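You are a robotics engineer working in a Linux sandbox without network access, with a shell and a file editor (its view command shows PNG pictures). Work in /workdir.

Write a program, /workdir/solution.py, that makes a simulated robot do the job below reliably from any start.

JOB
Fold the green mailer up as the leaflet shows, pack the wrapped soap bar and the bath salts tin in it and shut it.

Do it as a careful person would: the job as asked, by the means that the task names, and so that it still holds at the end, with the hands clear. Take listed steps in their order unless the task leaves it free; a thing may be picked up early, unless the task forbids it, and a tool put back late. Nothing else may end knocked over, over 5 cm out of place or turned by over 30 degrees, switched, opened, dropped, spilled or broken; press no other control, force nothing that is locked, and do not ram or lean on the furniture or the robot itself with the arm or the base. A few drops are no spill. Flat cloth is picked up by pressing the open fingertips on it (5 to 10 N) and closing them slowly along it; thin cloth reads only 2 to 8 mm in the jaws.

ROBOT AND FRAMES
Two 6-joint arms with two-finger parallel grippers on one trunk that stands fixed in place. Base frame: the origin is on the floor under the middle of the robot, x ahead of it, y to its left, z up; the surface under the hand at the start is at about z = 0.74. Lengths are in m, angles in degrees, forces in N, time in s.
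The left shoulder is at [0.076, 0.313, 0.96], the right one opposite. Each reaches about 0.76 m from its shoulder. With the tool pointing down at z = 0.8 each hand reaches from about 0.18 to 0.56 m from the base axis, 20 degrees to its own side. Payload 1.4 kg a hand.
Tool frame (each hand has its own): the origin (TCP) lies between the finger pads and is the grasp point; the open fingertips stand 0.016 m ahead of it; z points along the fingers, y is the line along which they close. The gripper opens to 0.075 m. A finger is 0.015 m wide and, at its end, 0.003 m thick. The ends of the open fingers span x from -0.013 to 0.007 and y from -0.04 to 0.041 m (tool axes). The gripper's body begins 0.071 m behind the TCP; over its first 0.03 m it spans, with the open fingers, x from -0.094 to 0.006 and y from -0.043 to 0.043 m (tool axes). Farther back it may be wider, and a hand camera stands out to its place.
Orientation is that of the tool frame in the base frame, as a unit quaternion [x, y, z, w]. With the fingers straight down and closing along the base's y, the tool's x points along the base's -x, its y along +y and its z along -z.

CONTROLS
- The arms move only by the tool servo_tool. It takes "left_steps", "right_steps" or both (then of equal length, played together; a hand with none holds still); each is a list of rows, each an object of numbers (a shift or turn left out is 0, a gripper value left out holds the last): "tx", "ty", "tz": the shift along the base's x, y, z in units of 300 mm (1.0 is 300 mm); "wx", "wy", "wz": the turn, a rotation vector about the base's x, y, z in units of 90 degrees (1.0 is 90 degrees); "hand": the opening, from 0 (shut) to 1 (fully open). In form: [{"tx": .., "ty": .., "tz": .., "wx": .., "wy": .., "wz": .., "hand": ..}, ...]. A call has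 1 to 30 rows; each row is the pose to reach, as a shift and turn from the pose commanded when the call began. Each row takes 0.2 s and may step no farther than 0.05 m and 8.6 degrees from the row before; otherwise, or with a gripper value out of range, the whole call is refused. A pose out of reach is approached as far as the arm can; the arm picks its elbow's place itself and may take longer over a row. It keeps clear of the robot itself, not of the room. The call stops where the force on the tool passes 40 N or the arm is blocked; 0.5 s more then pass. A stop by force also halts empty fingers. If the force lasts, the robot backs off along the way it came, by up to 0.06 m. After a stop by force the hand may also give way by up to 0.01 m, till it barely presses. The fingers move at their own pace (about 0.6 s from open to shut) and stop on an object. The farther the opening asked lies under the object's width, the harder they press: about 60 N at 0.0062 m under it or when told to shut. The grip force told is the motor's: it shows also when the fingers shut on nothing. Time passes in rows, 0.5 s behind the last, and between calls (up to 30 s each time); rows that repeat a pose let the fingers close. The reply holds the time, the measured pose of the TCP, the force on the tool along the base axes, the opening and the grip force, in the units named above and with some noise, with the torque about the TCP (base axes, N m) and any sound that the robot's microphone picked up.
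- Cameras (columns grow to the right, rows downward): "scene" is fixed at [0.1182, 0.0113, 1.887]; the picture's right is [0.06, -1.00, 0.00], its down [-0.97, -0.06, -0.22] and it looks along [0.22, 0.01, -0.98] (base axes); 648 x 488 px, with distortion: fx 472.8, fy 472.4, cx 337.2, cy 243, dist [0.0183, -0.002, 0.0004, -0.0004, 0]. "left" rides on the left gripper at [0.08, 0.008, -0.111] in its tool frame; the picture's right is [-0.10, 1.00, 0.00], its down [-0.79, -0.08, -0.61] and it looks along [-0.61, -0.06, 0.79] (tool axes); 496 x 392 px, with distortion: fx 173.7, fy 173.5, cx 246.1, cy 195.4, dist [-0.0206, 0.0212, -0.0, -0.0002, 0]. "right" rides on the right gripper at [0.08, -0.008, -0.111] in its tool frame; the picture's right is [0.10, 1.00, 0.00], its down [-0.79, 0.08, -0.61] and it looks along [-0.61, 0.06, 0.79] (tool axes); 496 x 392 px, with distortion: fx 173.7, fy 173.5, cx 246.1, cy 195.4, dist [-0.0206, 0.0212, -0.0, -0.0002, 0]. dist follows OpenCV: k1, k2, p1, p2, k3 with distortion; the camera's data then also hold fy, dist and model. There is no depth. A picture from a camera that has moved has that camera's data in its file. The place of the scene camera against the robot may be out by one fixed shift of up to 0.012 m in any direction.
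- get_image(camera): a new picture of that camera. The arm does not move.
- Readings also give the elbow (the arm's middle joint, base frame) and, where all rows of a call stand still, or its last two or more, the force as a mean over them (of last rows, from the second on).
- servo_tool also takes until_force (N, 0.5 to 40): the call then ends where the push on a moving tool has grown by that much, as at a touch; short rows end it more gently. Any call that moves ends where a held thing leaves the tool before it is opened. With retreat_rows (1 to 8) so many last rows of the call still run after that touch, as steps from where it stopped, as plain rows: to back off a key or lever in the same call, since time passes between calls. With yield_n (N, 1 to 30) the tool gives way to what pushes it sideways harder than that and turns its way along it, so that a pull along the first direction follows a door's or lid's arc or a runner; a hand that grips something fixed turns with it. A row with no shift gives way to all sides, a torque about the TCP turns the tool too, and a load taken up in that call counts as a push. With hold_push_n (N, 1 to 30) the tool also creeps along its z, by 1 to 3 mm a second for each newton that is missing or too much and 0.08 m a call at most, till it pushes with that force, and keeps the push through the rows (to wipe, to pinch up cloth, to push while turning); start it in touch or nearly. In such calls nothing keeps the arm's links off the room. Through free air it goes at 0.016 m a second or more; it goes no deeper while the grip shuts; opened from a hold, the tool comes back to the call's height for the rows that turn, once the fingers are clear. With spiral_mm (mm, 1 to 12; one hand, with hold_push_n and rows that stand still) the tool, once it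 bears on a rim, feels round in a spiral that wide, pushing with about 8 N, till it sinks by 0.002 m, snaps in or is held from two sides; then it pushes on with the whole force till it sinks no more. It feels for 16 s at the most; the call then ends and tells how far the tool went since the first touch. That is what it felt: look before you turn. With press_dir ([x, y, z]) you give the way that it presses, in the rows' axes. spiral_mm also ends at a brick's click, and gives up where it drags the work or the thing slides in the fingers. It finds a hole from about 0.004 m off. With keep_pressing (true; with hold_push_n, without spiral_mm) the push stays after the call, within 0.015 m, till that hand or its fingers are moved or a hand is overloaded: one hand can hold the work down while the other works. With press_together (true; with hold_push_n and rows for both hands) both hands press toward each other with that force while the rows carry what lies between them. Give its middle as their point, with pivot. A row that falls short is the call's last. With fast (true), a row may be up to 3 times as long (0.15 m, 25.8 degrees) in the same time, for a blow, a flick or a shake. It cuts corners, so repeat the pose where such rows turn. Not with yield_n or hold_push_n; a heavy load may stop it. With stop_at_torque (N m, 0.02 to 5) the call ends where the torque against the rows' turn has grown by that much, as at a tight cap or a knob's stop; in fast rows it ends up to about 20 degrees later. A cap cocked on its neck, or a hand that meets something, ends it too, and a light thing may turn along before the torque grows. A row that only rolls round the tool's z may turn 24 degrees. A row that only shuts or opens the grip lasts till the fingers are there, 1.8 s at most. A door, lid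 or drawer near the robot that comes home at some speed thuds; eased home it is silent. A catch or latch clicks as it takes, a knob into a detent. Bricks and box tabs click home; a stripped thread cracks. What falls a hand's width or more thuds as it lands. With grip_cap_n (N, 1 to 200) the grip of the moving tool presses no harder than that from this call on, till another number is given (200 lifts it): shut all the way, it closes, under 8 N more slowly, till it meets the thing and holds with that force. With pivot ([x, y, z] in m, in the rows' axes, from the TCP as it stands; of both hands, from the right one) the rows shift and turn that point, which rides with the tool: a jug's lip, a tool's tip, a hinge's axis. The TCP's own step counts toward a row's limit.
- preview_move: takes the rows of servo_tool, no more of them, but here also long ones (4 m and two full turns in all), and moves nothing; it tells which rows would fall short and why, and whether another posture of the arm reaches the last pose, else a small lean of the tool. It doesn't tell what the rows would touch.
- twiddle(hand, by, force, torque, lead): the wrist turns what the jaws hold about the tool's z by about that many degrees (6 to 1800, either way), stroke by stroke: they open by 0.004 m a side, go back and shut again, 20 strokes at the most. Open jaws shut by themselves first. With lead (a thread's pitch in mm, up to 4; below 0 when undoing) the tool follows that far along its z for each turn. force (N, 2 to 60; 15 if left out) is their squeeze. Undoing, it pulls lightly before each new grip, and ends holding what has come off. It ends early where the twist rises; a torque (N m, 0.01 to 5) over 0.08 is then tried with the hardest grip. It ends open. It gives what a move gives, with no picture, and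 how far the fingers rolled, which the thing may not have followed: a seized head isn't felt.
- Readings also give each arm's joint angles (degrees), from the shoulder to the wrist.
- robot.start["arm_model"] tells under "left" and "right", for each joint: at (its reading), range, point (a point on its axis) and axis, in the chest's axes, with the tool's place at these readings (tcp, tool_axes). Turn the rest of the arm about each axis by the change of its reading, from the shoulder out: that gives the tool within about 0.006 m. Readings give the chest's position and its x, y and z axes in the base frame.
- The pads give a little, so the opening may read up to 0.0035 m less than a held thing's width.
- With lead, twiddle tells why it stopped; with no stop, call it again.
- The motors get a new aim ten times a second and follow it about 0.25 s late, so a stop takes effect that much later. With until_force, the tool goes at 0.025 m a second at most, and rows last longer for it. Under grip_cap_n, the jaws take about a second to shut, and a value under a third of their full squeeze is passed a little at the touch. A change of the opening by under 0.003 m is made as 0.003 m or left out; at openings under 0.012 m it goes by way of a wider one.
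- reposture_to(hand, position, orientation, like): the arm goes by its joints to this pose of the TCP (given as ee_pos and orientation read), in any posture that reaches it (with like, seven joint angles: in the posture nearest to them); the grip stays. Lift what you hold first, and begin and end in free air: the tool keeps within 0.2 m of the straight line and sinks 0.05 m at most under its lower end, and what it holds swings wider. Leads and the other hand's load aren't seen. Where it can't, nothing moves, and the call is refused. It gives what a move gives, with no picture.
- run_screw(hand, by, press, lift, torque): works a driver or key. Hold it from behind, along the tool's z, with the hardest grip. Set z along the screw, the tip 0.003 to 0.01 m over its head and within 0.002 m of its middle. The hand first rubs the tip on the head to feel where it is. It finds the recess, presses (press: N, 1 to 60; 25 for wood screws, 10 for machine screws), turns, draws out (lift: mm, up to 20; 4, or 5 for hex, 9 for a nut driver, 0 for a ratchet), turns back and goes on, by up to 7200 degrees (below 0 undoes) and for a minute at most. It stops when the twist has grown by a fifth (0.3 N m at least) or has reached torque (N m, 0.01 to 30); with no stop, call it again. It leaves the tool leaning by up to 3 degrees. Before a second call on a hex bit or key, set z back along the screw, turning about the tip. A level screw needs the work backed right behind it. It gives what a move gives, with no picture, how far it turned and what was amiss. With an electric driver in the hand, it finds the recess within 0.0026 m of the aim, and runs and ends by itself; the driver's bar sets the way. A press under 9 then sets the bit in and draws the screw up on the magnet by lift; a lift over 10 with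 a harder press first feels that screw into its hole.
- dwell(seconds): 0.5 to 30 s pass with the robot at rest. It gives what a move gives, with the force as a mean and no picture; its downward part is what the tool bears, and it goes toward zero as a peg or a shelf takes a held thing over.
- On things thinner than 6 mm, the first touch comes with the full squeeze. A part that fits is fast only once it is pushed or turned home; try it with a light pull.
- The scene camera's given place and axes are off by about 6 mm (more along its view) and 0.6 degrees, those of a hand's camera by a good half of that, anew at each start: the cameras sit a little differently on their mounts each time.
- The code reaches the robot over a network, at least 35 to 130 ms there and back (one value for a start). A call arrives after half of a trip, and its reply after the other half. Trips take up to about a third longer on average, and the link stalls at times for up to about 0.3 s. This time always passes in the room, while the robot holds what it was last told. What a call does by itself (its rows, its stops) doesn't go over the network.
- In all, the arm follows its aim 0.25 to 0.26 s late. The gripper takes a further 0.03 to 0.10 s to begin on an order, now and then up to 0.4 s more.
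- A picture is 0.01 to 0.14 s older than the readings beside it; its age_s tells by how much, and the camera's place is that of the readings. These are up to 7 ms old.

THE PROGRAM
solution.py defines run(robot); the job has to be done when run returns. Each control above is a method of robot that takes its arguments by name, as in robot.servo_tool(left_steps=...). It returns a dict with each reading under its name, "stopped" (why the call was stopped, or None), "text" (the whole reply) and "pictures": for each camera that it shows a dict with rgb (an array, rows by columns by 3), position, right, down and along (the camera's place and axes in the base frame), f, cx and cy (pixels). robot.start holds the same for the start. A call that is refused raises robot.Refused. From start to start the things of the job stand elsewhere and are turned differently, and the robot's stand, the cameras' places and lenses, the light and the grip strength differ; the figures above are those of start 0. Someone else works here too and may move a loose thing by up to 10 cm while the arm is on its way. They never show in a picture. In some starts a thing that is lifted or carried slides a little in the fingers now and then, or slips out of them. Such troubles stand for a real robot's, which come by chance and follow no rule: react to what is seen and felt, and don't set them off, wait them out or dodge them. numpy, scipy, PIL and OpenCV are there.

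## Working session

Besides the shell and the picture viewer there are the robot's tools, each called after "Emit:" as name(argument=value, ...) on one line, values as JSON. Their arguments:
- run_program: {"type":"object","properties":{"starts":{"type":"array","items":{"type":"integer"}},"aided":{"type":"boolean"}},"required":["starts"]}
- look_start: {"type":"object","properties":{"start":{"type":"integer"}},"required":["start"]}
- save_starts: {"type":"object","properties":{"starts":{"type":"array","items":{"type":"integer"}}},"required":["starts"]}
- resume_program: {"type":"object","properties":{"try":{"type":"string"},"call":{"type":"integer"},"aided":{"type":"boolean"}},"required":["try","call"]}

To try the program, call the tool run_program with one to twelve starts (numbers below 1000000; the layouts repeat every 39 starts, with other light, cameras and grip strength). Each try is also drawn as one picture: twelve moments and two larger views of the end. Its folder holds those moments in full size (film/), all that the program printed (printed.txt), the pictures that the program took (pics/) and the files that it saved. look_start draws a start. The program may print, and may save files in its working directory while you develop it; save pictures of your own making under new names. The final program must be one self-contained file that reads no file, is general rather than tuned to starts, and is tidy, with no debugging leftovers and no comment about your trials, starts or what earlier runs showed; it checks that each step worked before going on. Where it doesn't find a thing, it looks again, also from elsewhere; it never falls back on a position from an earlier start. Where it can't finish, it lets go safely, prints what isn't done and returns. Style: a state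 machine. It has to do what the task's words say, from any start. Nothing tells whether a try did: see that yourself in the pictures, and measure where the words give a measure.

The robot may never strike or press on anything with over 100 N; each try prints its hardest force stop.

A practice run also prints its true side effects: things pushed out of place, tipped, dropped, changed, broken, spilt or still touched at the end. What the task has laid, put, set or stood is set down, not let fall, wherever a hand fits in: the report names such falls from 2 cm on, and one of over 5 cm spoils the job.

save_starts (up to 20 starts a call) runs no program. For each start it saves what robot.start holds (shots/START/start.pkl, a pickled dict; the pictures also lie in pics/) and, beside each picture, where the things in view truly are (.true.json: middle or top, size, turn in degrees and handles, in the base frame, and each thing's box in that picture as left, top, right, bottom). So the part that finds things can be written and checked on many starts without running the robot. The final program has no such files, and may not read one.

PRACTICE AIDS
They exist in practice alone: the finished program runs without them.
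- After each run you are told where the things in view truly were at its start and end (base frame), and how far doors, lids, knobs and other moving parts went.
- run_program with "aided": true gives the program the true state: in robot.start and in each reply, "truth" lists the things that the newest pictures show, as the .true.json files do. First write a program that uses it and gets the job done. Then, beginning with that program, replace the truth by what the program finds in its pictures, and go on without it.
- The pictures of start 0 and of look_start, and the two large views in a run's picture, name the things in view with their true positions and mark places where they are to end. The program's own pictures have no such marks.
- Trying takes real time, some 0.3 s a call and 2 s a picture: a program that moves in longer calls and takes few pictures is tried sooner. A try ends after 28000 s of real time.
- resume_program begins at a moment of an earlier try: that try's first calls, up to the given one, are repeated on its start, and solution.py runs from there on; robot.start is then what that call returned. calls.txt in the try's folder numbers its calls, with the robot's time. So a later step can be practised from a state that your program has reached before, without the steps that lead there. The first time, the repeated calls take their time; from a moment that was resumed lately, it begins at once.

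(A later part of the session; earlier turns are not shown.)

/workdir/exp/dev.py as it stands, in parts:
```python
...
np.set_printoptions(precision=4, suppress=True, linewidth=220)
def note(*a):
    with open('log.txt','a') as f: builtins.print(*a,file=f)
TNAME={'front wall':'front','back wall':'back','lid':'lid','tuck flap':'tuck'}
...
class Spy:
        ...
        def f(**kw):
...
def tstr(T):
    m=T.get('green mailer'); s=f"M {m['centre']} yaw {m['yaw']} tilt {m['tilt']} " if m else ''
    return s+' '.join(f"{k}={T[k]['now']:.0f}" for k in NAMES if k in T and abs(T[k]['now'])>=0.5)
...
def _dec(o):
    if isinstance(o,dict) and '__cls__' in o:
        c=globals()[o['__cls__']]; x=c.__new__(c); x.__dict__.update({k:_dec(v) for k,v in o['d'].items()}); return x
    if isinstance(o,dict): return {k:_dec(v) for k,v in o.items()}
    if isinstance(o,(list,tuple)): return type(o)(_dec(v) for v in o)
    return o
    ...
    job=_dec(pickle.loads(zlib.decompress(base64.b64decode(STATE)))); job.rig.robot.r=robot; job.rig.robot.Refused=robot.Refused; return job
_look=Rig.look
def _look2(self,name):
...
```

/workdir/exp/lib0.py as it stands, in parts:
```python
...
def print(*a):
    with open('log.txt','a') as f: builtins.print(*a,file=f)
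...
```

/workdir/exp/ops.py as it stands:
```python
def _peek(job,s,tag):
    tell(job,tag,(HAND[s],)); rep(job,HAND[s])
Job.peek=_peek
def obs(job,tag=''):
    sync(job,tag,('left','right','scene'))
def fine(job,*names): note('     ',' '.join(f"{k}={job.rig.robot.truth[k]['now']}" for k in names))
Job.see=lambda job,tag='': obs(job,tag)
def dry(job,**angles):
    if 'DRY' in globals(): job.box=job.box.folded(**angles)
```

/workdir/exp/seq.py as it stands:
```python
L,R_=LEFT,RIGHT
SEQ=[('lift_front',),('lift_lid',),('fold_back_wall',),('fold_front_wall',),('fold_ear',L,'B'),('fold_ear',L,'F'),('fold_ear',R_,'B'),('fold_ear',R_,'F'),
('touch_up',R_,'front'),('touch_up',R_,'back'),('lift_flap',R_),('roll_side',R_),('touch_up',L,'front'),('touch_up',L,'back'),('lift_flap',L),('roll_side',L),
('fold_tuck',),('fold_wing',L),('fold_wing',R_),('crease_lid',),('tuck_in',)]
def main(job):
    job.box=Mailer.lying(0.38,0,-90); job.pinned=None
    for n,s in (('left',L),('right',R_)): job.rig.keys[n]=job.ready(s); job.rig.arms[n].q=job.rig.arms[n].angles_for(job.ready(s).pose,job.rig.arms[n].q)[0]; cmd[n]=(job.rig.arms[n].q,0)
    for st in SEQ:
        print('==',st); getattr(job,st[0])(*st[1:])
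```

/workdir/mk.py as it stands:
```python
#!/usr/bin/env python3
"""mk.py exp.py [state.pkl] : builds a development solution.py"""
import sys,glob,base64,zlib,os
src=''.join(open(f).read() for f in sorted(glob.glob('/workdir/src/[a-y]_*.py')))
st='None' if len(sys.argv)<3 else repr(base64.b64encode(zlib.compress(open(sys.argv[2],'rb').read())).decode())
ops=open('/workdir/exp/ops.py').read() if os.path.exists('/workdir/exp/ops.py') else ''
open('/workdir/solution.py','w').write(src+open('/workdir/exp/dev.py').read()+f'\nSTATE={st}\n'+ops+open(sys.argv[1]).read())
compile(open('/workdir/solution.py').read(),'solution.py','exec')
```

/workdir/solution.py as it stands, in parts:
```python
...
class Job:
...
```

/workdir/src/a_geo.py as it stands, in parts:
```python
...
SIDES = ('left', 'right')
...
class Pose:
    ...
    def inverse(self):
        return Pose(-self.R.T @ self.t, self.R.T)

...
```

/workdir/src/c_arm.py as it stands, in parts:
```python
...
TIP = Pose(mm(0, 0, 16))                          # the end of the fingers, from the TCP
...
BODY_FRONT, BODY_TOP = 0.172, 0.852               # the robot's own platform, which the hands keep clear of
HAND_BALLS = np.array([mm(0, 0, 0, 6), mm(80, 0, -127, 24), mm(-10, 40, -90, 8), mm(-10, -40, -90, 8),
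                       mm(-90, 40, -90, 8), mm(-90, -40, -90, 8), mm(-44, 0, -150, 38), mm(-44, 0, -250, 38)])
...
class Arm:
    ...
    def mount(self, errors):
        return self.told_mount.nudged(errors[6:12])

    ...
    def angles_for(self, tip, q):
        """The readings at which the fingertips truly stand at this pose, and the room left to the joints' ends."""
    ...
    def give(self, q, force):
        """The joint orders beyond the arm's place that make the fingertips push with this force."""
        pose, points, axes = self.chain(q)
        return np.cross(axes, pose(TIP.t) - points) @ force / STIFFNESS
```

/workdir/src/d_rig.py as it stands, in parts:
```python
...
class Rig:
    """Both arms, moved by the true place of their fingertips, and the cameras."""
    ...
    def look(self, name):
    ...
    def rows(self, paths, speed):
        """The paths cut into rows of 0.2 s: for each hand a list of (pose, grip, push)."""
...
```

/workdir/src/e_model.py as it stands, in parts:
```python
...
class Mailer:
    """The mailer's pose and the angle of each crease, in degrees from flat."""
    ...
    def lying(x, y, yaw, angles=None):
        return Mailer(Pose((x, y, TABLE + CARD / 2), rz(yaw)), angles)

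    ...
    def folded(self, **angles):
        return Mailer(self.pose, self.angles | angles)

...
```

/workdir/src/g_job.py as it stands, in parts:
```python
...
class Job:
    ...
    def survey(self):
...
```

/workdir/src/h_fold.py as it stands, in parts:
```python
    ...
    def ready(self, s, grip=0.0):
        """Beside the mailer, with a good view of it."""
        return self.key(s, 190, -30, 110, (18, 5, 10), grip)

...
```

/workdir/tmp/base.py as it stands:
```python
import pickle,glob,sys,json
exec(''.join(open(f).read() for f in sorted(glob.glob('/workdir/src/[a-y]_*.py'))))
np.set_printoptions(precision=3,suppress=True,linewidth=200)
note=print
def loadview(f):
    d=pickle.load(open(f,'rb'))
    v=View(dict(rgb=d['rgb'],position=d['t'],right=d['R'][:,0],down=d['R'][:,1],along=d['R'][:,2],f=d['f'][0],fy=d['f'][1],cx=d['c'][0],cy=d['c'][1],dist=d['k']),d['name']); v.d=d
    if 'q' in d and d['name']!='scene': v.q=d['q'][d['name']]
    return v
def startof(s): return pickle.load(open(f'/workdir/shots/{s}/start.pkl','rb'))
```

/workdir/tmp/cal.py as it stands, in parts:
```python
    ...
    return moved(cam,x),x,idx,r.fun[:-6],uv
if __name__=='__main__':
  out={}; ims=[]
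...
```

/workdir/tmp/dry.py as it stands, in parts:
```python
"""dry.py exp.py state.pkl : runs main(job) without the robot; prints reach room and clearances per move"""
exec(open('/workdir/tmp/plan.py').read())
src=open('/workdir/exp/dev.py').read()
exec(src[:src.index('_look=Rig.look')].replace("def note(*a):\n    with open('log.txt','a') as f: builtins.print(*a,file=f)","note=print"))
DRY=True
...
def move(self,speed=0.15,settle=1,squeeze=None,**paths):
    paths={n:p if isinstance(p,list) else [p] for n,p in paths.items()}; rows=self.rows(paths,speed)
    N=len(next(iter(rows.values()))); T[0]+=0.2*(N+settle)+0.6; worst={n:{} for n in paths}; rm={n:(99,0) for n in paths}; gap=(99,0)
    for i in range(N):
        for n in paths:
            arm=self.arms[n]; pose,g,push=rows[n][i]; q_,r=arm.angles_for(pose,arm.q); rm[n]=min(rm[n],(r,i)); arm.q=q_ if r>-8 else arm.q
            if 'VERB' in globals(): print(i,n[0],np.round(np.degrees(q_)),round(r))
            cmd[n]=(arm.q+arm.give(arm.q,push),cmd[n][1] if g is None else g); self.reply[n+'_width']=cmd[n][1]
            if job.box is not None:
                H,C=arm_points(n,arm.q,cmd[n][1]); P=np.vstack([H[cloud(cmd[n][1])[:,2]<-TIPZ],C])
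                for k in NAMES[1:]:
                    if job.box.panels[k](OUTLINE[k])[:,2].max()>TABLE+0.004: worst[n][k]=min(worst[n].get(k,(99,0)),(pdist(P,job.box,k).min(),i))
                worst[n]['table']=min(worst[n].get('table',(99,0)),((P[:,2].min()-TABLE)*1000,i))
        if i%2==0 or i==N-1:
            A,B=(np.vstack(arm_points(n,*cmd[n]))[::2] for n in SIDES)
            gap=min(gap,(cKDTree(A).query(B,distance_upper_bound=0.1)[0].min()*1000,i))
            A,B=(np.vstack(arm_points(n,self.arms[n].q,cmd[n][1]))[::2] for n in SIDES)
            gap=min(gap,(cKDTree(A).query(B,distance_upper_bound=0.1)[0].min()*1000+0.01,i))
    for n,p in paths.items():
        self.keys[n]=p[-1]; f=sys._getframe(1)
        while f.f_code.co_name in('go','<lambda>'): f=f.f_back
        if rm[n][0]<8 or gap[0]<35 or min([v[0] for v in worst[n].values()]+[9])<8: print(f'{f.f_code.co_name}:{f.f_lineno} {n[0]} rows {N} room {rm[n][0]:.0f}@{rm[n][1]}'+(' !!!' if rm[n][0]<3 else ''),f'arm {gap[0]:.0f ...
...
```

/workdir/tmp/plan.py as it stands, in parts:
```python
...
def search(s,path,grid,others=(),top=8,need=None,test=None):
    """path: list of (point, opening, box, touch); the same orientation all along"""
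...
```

```bash
cd /workdir && cat > tmp/region.py <<'E'
"""region.py stepfilter : reach room of each step over a grid of box places"""
exec(open('/workdir/tmp/plan.py').read())
src=open('/workdir/exp/dev.py').read()
exec(src[:src.index('_look=Rig.look')].replace("def note(*a):\n    with open('log.txt','a') as f: builtins.print(*a,file=f)","note=print"))
job=_dec(pickle.load(open('/workdir/runs/017_start8/state_49.pkl','rb')))
for a in job.rig.arms.values(): a.errors=np.zeros(16); a.tip_in_camera=a.mount(a.errors).inverse()@TIP
def nothing(*a,**k): return None
REC={}; cur=[None]; B=Mailer.lying(0.38,0,-90); inv=B.pose.inverse()
def move(self,speed=0.15,settle=1,squeeze=None,**paths):
    paths={n:p if isinstance(p,list) else [p] for n,p in paths.items()}; rows=self.rows(paths,0.3); f=sys._getframe(1)
    while f.f_code.co_name in('go','<lambda>'): f=f.f_back
    for n,r in rows.items():
        for k,(pose,g,push) in enumerate(r):
            if k%3==2 or k==len(r)-1: REC[cur[0]].append((n,inv@pose,g,inv.R@push,f.f_lineno,dict(job.box.angles)))
        self.keys[n]=paths[n][-1]
Rig.move=move; Rig.trim=nothing; Rig.wait=nothing; Job.peek=nothing; rep=nothing
Rig.tip=lambda self,n: self.keys[n].pose
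def _dsee(self,**k): self.box=self.box.folded(**{n:v[0] for n,v in k.items()})
Job.see=_dsee
exec(open('/workdir/exp/seq.py').read())
job.box=B; job.pinned=None
for n,s in (('left',LEFT),('right',RIGHT)): job.rig.keys[n]=job.ready(s)
READY={n:inv@job.rig.keys[n].pose for n in SIDES}
for st in SEQ:
    cur[0]=' '.join(map(str,st)); REC[cur[0]]=[]; getattr(job,st[0])(*st[1:])
SEED={n:job.rig.arms[n].angles_for(B.pose@READY[n],job.rig.arms[n].q)[0] for n in SIDES}
def evaluate(step,x,y,yaw):
    P=Mailer.lying(x,y,yaw).pose; q=dict(SEED); worst=(99,0,'')
    for n,pose,g,push,line,_ in REC[step]:
        a=job.rig.arms[n]; q_,r=a.angles_for(P@pose,q[n])
        if r>-50:
            c=q_+a.give(q_,P.R@push); r=min(r,np.degrees(np.minimum(c-a.range[:,0],a.range[:,1]-c).min()),(np.degrees(min(c[2],q_[2]))-10)/2.5)
        if r<worst[0]: worst=(r,line,n[0])
        if r<-5: break
        q[n]=q_
    return worst
if __name__=='__main__':
    import re,multiprocessing as mp
    names=[k for k in REC if re.search(sys.argv[1],k)]
    xs=eval(sys.argv[2]); ys=eval(sys.argv[3]); yaws=eval(sys.argv[4])
    def one(a): return min((evaluate(k,*a)+(k,) for k in names))
    G=[(x,y,w) for w in yaws for y in ys for x in xs]
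    with mp.Pool(2) as p: out=dict(zip(G,p.map(one,G)))
    print('x:',xs)
    for w in yaws:
        for y in ys: print(f'yaw {w} y {y:5.2f}:',' '.join(f'{max(out[x,y,w][0],-9):3.0f}{out[x,y,w][2]}{out[x,y,w][1]:<4}' for x in xs))
E
time python3 tmp/region.py 'lift_lid|back_wall' '[.29,.31,.33,.35,.37,.39,.41]' '[-.05,0,.05,.1,.15]' '[-100,-90,-75,-60]'; python3 tmp/region.py 'lift_front' '[.31,.33,.35,.37,.39,.41,.43,.45,.47]' '[-.05,0,.05,.1,.15]' '[-100,-90,-75,-60]'
```

```text
x: [0.29, 0.31, 0.33, 0.35, 0.37, 0.39, 0.41]
yaw -100 y -0.05:  -9l883   -9l883   -9l883   -9l883   -9l883   -9l817   -9l817 
yaw -100 y  0.00:  -9l883   -9l883   -9l883   -9l883   -9l883   -9l883   -9l817 
yaw -100 y  0.05:  -9l883   -9l883   -9l883   -9l883   -9l883   -9l883   -9l883 
yaw -100 y  0.10:  -9l883   -9l883   -9l883   -9l883   -9l883   -9l883   -9l883 
yaw -100 y  0.15:  -9l883   -9l883   -9l883   -9l883   -9l883   -9l883   -9l883 
yaw -90 y -0.05:  -9r795   -6r795   10l888   -9l883   -9l883   -9l883   -9l817 
yaw -90 y  0.00:  -9r795   -6r795    8l888   -9l883   -9l883   -9l883   -9l883 
yaw -90 y  0.05:  -9r795   -6r795    1l896   -9l883   -9l883   -9l883   -9l883 
yaw -90 y  0.10:  -9r795   -9l896   -9l883   -9l883   -9l883   -9l883   -9l883 
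yaw -90 y  0.15:  -9r795   -9l883   -9l883   -9l883   -9l883   -9l883   -9r785 
yaw -75 y -0.05:  -9r795   -9l888   -5l888   -0l888    3l888    7l888    2r785 
yaw -75 y  0.00:  -9r795   -9l888   -9l888   -6l888   -0l888    5l888   -9r785 
yaw -75 y  0.05:  -9r795   -9l888   -9l888   -6l888    1l888    3r785   -9r785 
yaw -75 y  0.10:  -9r795   -7l888   -7l888   -3l888   -9r785   -9r785   -9r785 
yaw -75 y  0.15:  -9r795   -5r795   -4l896   -9r785   -9r785   -9r785   -9r785 
yaw -60 y -0.05:  -9r795   -9l888   -9l888   -9l888   -9r785   -9r785   -9r785 
yaw -60 y  0.00:  -9r795   -9l888   -9l888   -9l888   -9r785   -9r785   -9r785 
yaw -60 y  0.05:  -9r795   -5l888   -7l888   -9r785   -9r785   -9r785   -9r785 
yaw -60 y  0.10:  -9r795   -9r785   -9r785   -9r785   -9r785   -9r785   -9r785 
yaw -60 y  0.15:  -9r785   -9r785   -9r785   -9r785   -9r785   -9r785   -9r785 
x: [0.31, 0.33, 0.35, 0.37, 0.39, 0.41, 0.43, 0.45, 0.47]
yaw -100 y -0.05:   4l817   20l817   34r795   31r795   28r795   25r795   21r795   16r795    9r795 
yaw -100 y  0.00:   4l817   20l817   33r795   30r795   27r795   23r795   19r795   14r795    0r795 
yaw -100 y  0.05:   4l817   20l817   30r795   27r795   24r795   20r795   16r795    9r795   -9r795 
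yaw -100 y  0.10:   4l817   20l817   27r795   24r795   20r795   16r795    9r795   -9r795   -9r795 
yaw -100 y  0.15:   4l817   20l817   22r795   18r795   14r795    5r795   -9r795   -9r795   -9r795 
yaw -90 y -0.05:  -9l817   11l817   29l820   26r795   22r795   17r795   11r795   -9r795   -9r795 
yaw -90 y  0.00:  -9l817   11l817   27r795   24r795   20r795   14r795    5r795   -9r795   -9r795 
yaw -90 y  0.05:  -9l817   11l817   24r795   20r795   16r795    9r795   -9r795   -9r795   -9r795 
yaw -90 y  0.10:  -9l817   11l817   20r795   15r795    8r795   -9r795   -9r795   -9r795   -9r795 
yaw -90 y  0.15:  -9l817   11l817   13r795   -9r795   -9r795   -9r795   -9r795   -9r795   -9r795 
yaw -75 y -0.05:  -9l817   -4l817   13l820   13r795    1r795   -9r795   -9r795   -5r795   -9r795 
yaw -75 y  0.00:  -9l817   -4l817   13l820    9r795   -9r795   -9r795   -9r795   -9r795   -9r795 
yaw -75 y  0.05:  -9l817   -4l817   10r795   -9r795   -9r795   -9r795   -9r795   -9r795   -9r795 
yaw -75 y  0.10:  -9l817   -4l817   -9r795   -9r795   -9r795   -9r795   -9r795   -9r795   -9r795 
yaw -75 y  0.15:  -9r795   -9r795   -9r795   -9r795   -9r795   -9r795   -9r795   -9r795   -9r795 
yaw -60 y -0.05:  -9l817   -9l817   -9r795   -9r795   -8r795   -9r795   -8r795   -9r795   -9r795 
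yaw -60 y  0.00:  -9l817   -6r795   -9r795   -9r795   -9r795   -9r795   -9r795   -9r795   -9r795 
yaw -60 y  0.05:  -9r795   -9r795   -9r795   -5r795   -9r795   -9r795   -9r795   -9r795   -9r795 
yaw -60 y  0.10:  -9r795   -9r795   -9r795   -9r795   -9r795   -9r795   -9r795   -9r795   -9r795 
yaw -60 y  0.15:  -9r795   -9r795   -9r795   -9r795   -9r795   -9r795   -9r795   -9r795   -9r795 
real	0m3.698s
user	0m5.815s
sys	0m0.176s
```

```bash
cd /workdir && python3 tmp/region.py 'front_wall|ear|touch|flap|roll' '[.33,.35,.37,.39,.41,.43]' '[-.04,0,.04,.08]' '[-100,-90,-80]'; python3 tmp/region.py 'fold_tuck|wing' '[.33,.35,.37,.39,.41,.43]' '[-.04,0,.04,.08]' '[-100,-90,-80]';  python3 tmp/region.py 'crease|tuck_in' '[.33,.35,.37,.39,.41,.43]' '[-.04,0,.04,.08]' '[-100,-90,-80]'; cat src/[a-y]_*.py | grep -n "    def " | sed -n '/def axes/,$p' | awk -F'[:(]' '{printf "%s%s; ", $1, $2}' | tr -s ' '
```

```text
x: [0.33, 0.35, 0.37, 0.39, 0.41, 0.43]
yaw -100 y -0.04:  -9r957   -7r957    7l855   -9l855   -9l855   -9l855 
yaw -100 y  0.00:  -9r957   -7r957   -7l855   -9l855   -9l855   -9l855 
yaw -100 y  0.04:  -9r957   -8l855   -9l855   -9l855   -9l855   -9l855 
yaw -100 y  0.08:  -9r957   -9l855   -9l855   -9l923   -9l855   -9l855 
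yaw -90 y -0.04:  -9l911   -6l911    9l911   12r855    5r855   -9r855 
yaw -90 y  0.00:  -9l911   -6l911    9l911   16l926   16l926   12l855 
yaw -90 y  0.04:  -9l911   -6l911    9l911   11l855    5l855   -9l855 
yaw -90 y  0.08:  -9l911   -6l911    4l855   -2l855   -9l855   -9l855 
yaw -80 y -0.04:  -9l957   -9l911   -9r855   -9r855   -9r855   -9r855 
yaw -80 y  0.00:  -9l957   -9l911   -7r855   -9r855   -9r855   -9r855 
yaw -80 y  0.04:  -9l957   -9l911    5l911   -9r855   -9r855   -9r855 
yaw -80 y  0.08:  -9l957   -9l911    5l911    3r855   -9r855   -9r855 
x: [0.33, 0.35, 0.37, 0.39, 0.41, 0.43]
yaw -100 y -0.04:  10l1037  10l1037  -9l997   -9l997   -9l997   -9l997 
yaw -100 y  0.00:   2l999   -9l997   -9l997   -9l997   -9l997   -9l997 
yaw -100 y  0.04:  -9l997   -6l997   -9l997   -9l997   -9l997   -9l997 
yaw -100 y  0.08:  -9l997   -9l997   -9l997   -9l1027  -9l997   -9l997 
yaw -90 y -0.04:  10r1027  10r1027  10r1027  10r1037  10r1037  10r1037
yaw -90 y  0.00:  11l1037  11l1037  11l1037  11l1037  11l997   -9l997 
yaw -90 y  0.04:  10l1027  10l1027  10l1037   4l999   -9l997   -9l997 
yaw -90 y  0.08:  -4l1007  -6l997   -9l997   -9l997   -7l997   -9l997 
yaw -80 y -0.04:   6l1001   8r1037   5r1037   0r1027  -9r1027  -8r1027
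yaw -80 y  0.00:   5l1001   9l1001  10r1027  10r1027  10r1027  -9r1027
yaw -80 y  0.04:   6l1007  10l1007  11r1037  11r1037  11r1037  11r1037
yaw -80 y  0.08:   9l1007  10l1027  10l1037  10l1037  10l1037  10l1037
x: [0.33, 0.35, 0.37, 0.39, 0.41, 0.43]
yaw -100 y -0.04:  -9r1065  -9l1059  -9l1059  -9l1059  -9l1059  -9l1059
yaw -100 y  0.00:  -9r1065  -9l1059  -9l1059  -9l1059  -9l1059  -9l1059
yaw -100 y  0.04:  -9r1065  -2r1065  -9l1059  -9l1059  -9l1059  -9l1059
yaw -100 y  0.08:  -9r1065  -2r1065  -9l1059  -9l1059  -9l1059  -9l1059
yaw -90 y -0.04:   0r1065   2r1065   6r1065  -9l1059  -9l1059  -9l1059
yaw -90 y  0.00:   2r1065   2r1065  11r1065  -9l1059  -9l1059  -9l1059
yaw -90 y  0.04:   2r1065   2r1065  14r1065   4l1059  -9l1059  -9l1059
yaw -90 y  0.08:   2r1065   2r1065  14r1065   6l1059  -9l1059  -9l1059
yaw -80 y -0.04:   2r1065   8r1065  11r1065  16r1065  11l1059  -9l1059
yaw -80 y  0.00:   2r1065   8r1059  14r1065  18r1065  14l1059   2l1059
yaw -80 y  0.04:   2r1065   8r1059  18r1065  20l1059  15l1059   6l1059
yaw -80 y  0.08:   2r1065   8r1059  23r1059  20l1059  15l1059   6l1059
744 def axes; 752 def key; 756 def go; 759 def ready; 764 def backed; 769 def raised; 772 def let_up; 777 def over_pin; 781 def unpin; 787 def pin; 802 def tip_up; 810 def key; 824 def on_face; 839 def press_over; 850 def fold; 861 def lift_front; 866 def lift_lid; 872 def on_wing; 879 def fold_back_wall; 900 def fold_front_wall; 905 def key; 917 def touch_up; 931 def fold_ear; 935 def lift_flap; 941 def on_flap; 951 def roll_side; 953 def flap; 987 def on_tuck; 993 def fold_tuck; 1011 def at_wing; 1018 def fold_wing; 1023 def key; 1043 def on_lid; 1049 def crease_lid; 1054 def swing; 1074 def astride; 1082 def over_lid; 1089 def tuck_in; 
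```

```bash
cd /workdir && cat > tmp/r2.py <<'E'
__name__='x'
exec(open('/workdir/tmp/region.py').read())
def trace(step,x,y,yaw,hand=None):
    P=Mailer.lying(x,y,yaw).pose; q=dict(SEED); print('--',step,x,y,yaw)
    for n,pose,g,push,line,ang in REC[step]:
        if hand and n!=hand: continue
        a=job.rig.arms[n]; q_,r=a.angles_for(P@pose,q[n]); T=P@pose
        balls=T(HAND_BALLS[:,:3])-HAND_BALLS[:,3:]; cl=np.maximum(balls[:,0]-BODY_FRONT,balls[:,2]-BODY_TOP).min()*1000
        print(line,n[0],np.round(pose.t*1000).astype(int),np.round(np.degrees(q_)).astype(int),round(r),'body',round(cl))
        if r>-8: q[n]=q_
if len(sys.argv)>1:
    for p in eval(sys.argv[2]): trace(sys.argv[1],*p,sys.argv[3] if len(sys.argv)>3 else None)
E
python3 tmp/r2.py fold_back_wall '[(.33,.05,-90),(.35,.08,-78)]' left
```

```text
-- fold_back_wall 0.33 0.05 -90
883 l [-175   99   91] [ -3  40  87  56  56 -17] 32 body 158
883 l [-155  184   67] [ -3  75  30  84  45 -23] 4 body 253
883 l [-128  180   40] [  0  73  41  72  45 -18] 16 body 249
883 l [-110  177   22] [  2  73  46  66  45 -16] 22 body 246
883 l [-104  177   17] [  3  73  47  64  44 -15] 24 body 246
885 l [-95 171  32] [  3  63  64  51  40 -17] 37 body 233
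885 l [-92 165  43] [  2  59  72  45  34 -24] 32 body 228
886 l [-92 165  43] [  2  59  72  45  34 -24] 32 body 228
886 l [-92 165  43] [  2  59  72  45  34 -24] 32 body 228
888 l [-93 155  61] [  2  49  86  32  31 -29] 29 body 218
888 l [-93 138  83] [  2  36 106  12  32 -29] 30 body 199
888 l [-93 117  99] [  2  25 124  -9  32 -29] 30 body 178
888 l [-93  92 111] [  3  18 141 -31  33 -29] 31 body 124
888 l [-93  63 122] [  2  12 145 -26  29 -35] 27 body 106
888 l [-93  30 118] [  2   8 154 -33  29 -35] 21 body 90
888 l [-93   3  99] [  2  10 163 -46  30 -34] 12 body 68
888 l [-93  -9  81] [  2  18 167 -59  30 -34] 8 body 48
894 l [-94  21 106] [  0  14 142  -4  22 -52] 20 body 107
894 l [-94  58 117] [ -1  30 111  42  19 -75] 17 body 167
894 l [-94  84 116] [ -1  47  86  73  18 -92] 15 body 202
896 l [-94  84 116] [ -1  47  86  73  18 -92] 15 body 202
896 l [-160   88  138] [ -10   46   83   87   23 -101] 1 body 194
896 l [-183   77  143] [-12  39  88  76  28 -74] 12 body 158
896 l [-205   67  147] [-14  35  89  73  36 -54] 15 body 131
896 l [-214   42  142] [-13  27  99  64  47 -35] 24 body 97
896 l [-196  -12  118] [ -3   8 122  45  65 -14] 43 body 85
896 l [-190  -30  110] [  2   4 127  42  72  -8] 46 body 84
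-- fold_back_wall 0.35 0.08 -78
883 l [-175   99   91] [-11  33  98  49  55 -13] 39 body 123
883 l [-155  184   67] [-12  61  59  67  45 -19] 21 body 215
883 l [-128  180   40] [ -9  61  64  58  44 -14] 30 body 217
883 l [-110  177   22] [ -6  62  66  52  44 -11] 36 body 219
883 l [-104  177   17] [ -6  63  67  50  44 -10] 38 body 219
885 l [-95 171  32] [ -5  55  80  39  41 -12] 39 body 207
885 l [-92 165  43] [ -6  51  86  32  35 -18] 33 body 201
886 l [-92 165  43] [ -6  51  86  33  35 -18] 33 body 201
886 l [-92 165  43] [ -6  51  86  33  35 -18] 33 body 201
888 l [-93 155  61] [ -7  43 100  20  32 -22] 30 body 190
888 l [-93 138  83] [ -6  31 117   1  34 -22] 32 body 171
888 l [-93 117  99] [ -5  21 134 -19  35 -23] 33 body 139
888 l [-93  92 111] [ -4  14 149 -40  38 -23] 26 body 89
888 l [-93  63 122] [ -4   8 153 -37  34 -28] 22 body 96
888 l [-93  30 118] [ -3   3 163 -44  35 -27] 12 body 80
888 l [-93   3  99] [ -1   9 171 -60  37 -26] 4 body 50
888 l [-93  -9  81] [  0  21 175 -78  38 -26] 0 body 37
894 l [-94  21 106] [ -6   8 153 -21  26 -39] 22 body 82
894 l [-94  58 117] [ -8  22 124  23  19 -60] 17 body 136
894 l [-94  84 116] [ -9  38 101  56  16 -79] 14 body 171
896 l [-94  84 116] [ -9  38 101  56  16 -79] 14 body 171
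896 l [-160   88  138] [-19  37  97  74  21 -94] 14 body 150
896 l [-183   77  143] [-21  30 102  66  27 -68] 22 body 110
896 l [-205   67  147] [-23  27 103  64  36 -49] 24 body 82
896 l [-214   42  142] [-22  19 110  58  47 -31] 30 body 80
896 l [-196  -12  118] [ -9   1 130  42  66  -9] 45 body 85
896 l [-190  -30  110] [ -3  -3 134  40  73  -1] 41 body 84
```

```bash
cd /workdir && cat > exp/e70.py <<'E'
def main(job):
    shots=job.survey()
    pickle.dump([dict(name=v.name,rgb=v.rgb,t=v.pose.t,R=v.pose.R,f=v.f,c=v.c,k=v.k) for v in [job.rig.look(n) for n in ('scene',*SIDES)]+shots]+[dict(job.rig.robot.truth),(job.box.pose.t,job.box.yaw)],open('survey.pkl','wb'))
    note(tstr(job.rig.robot.truth))
E
./mk.py exp/e70.py
```

```text
(no output)
```

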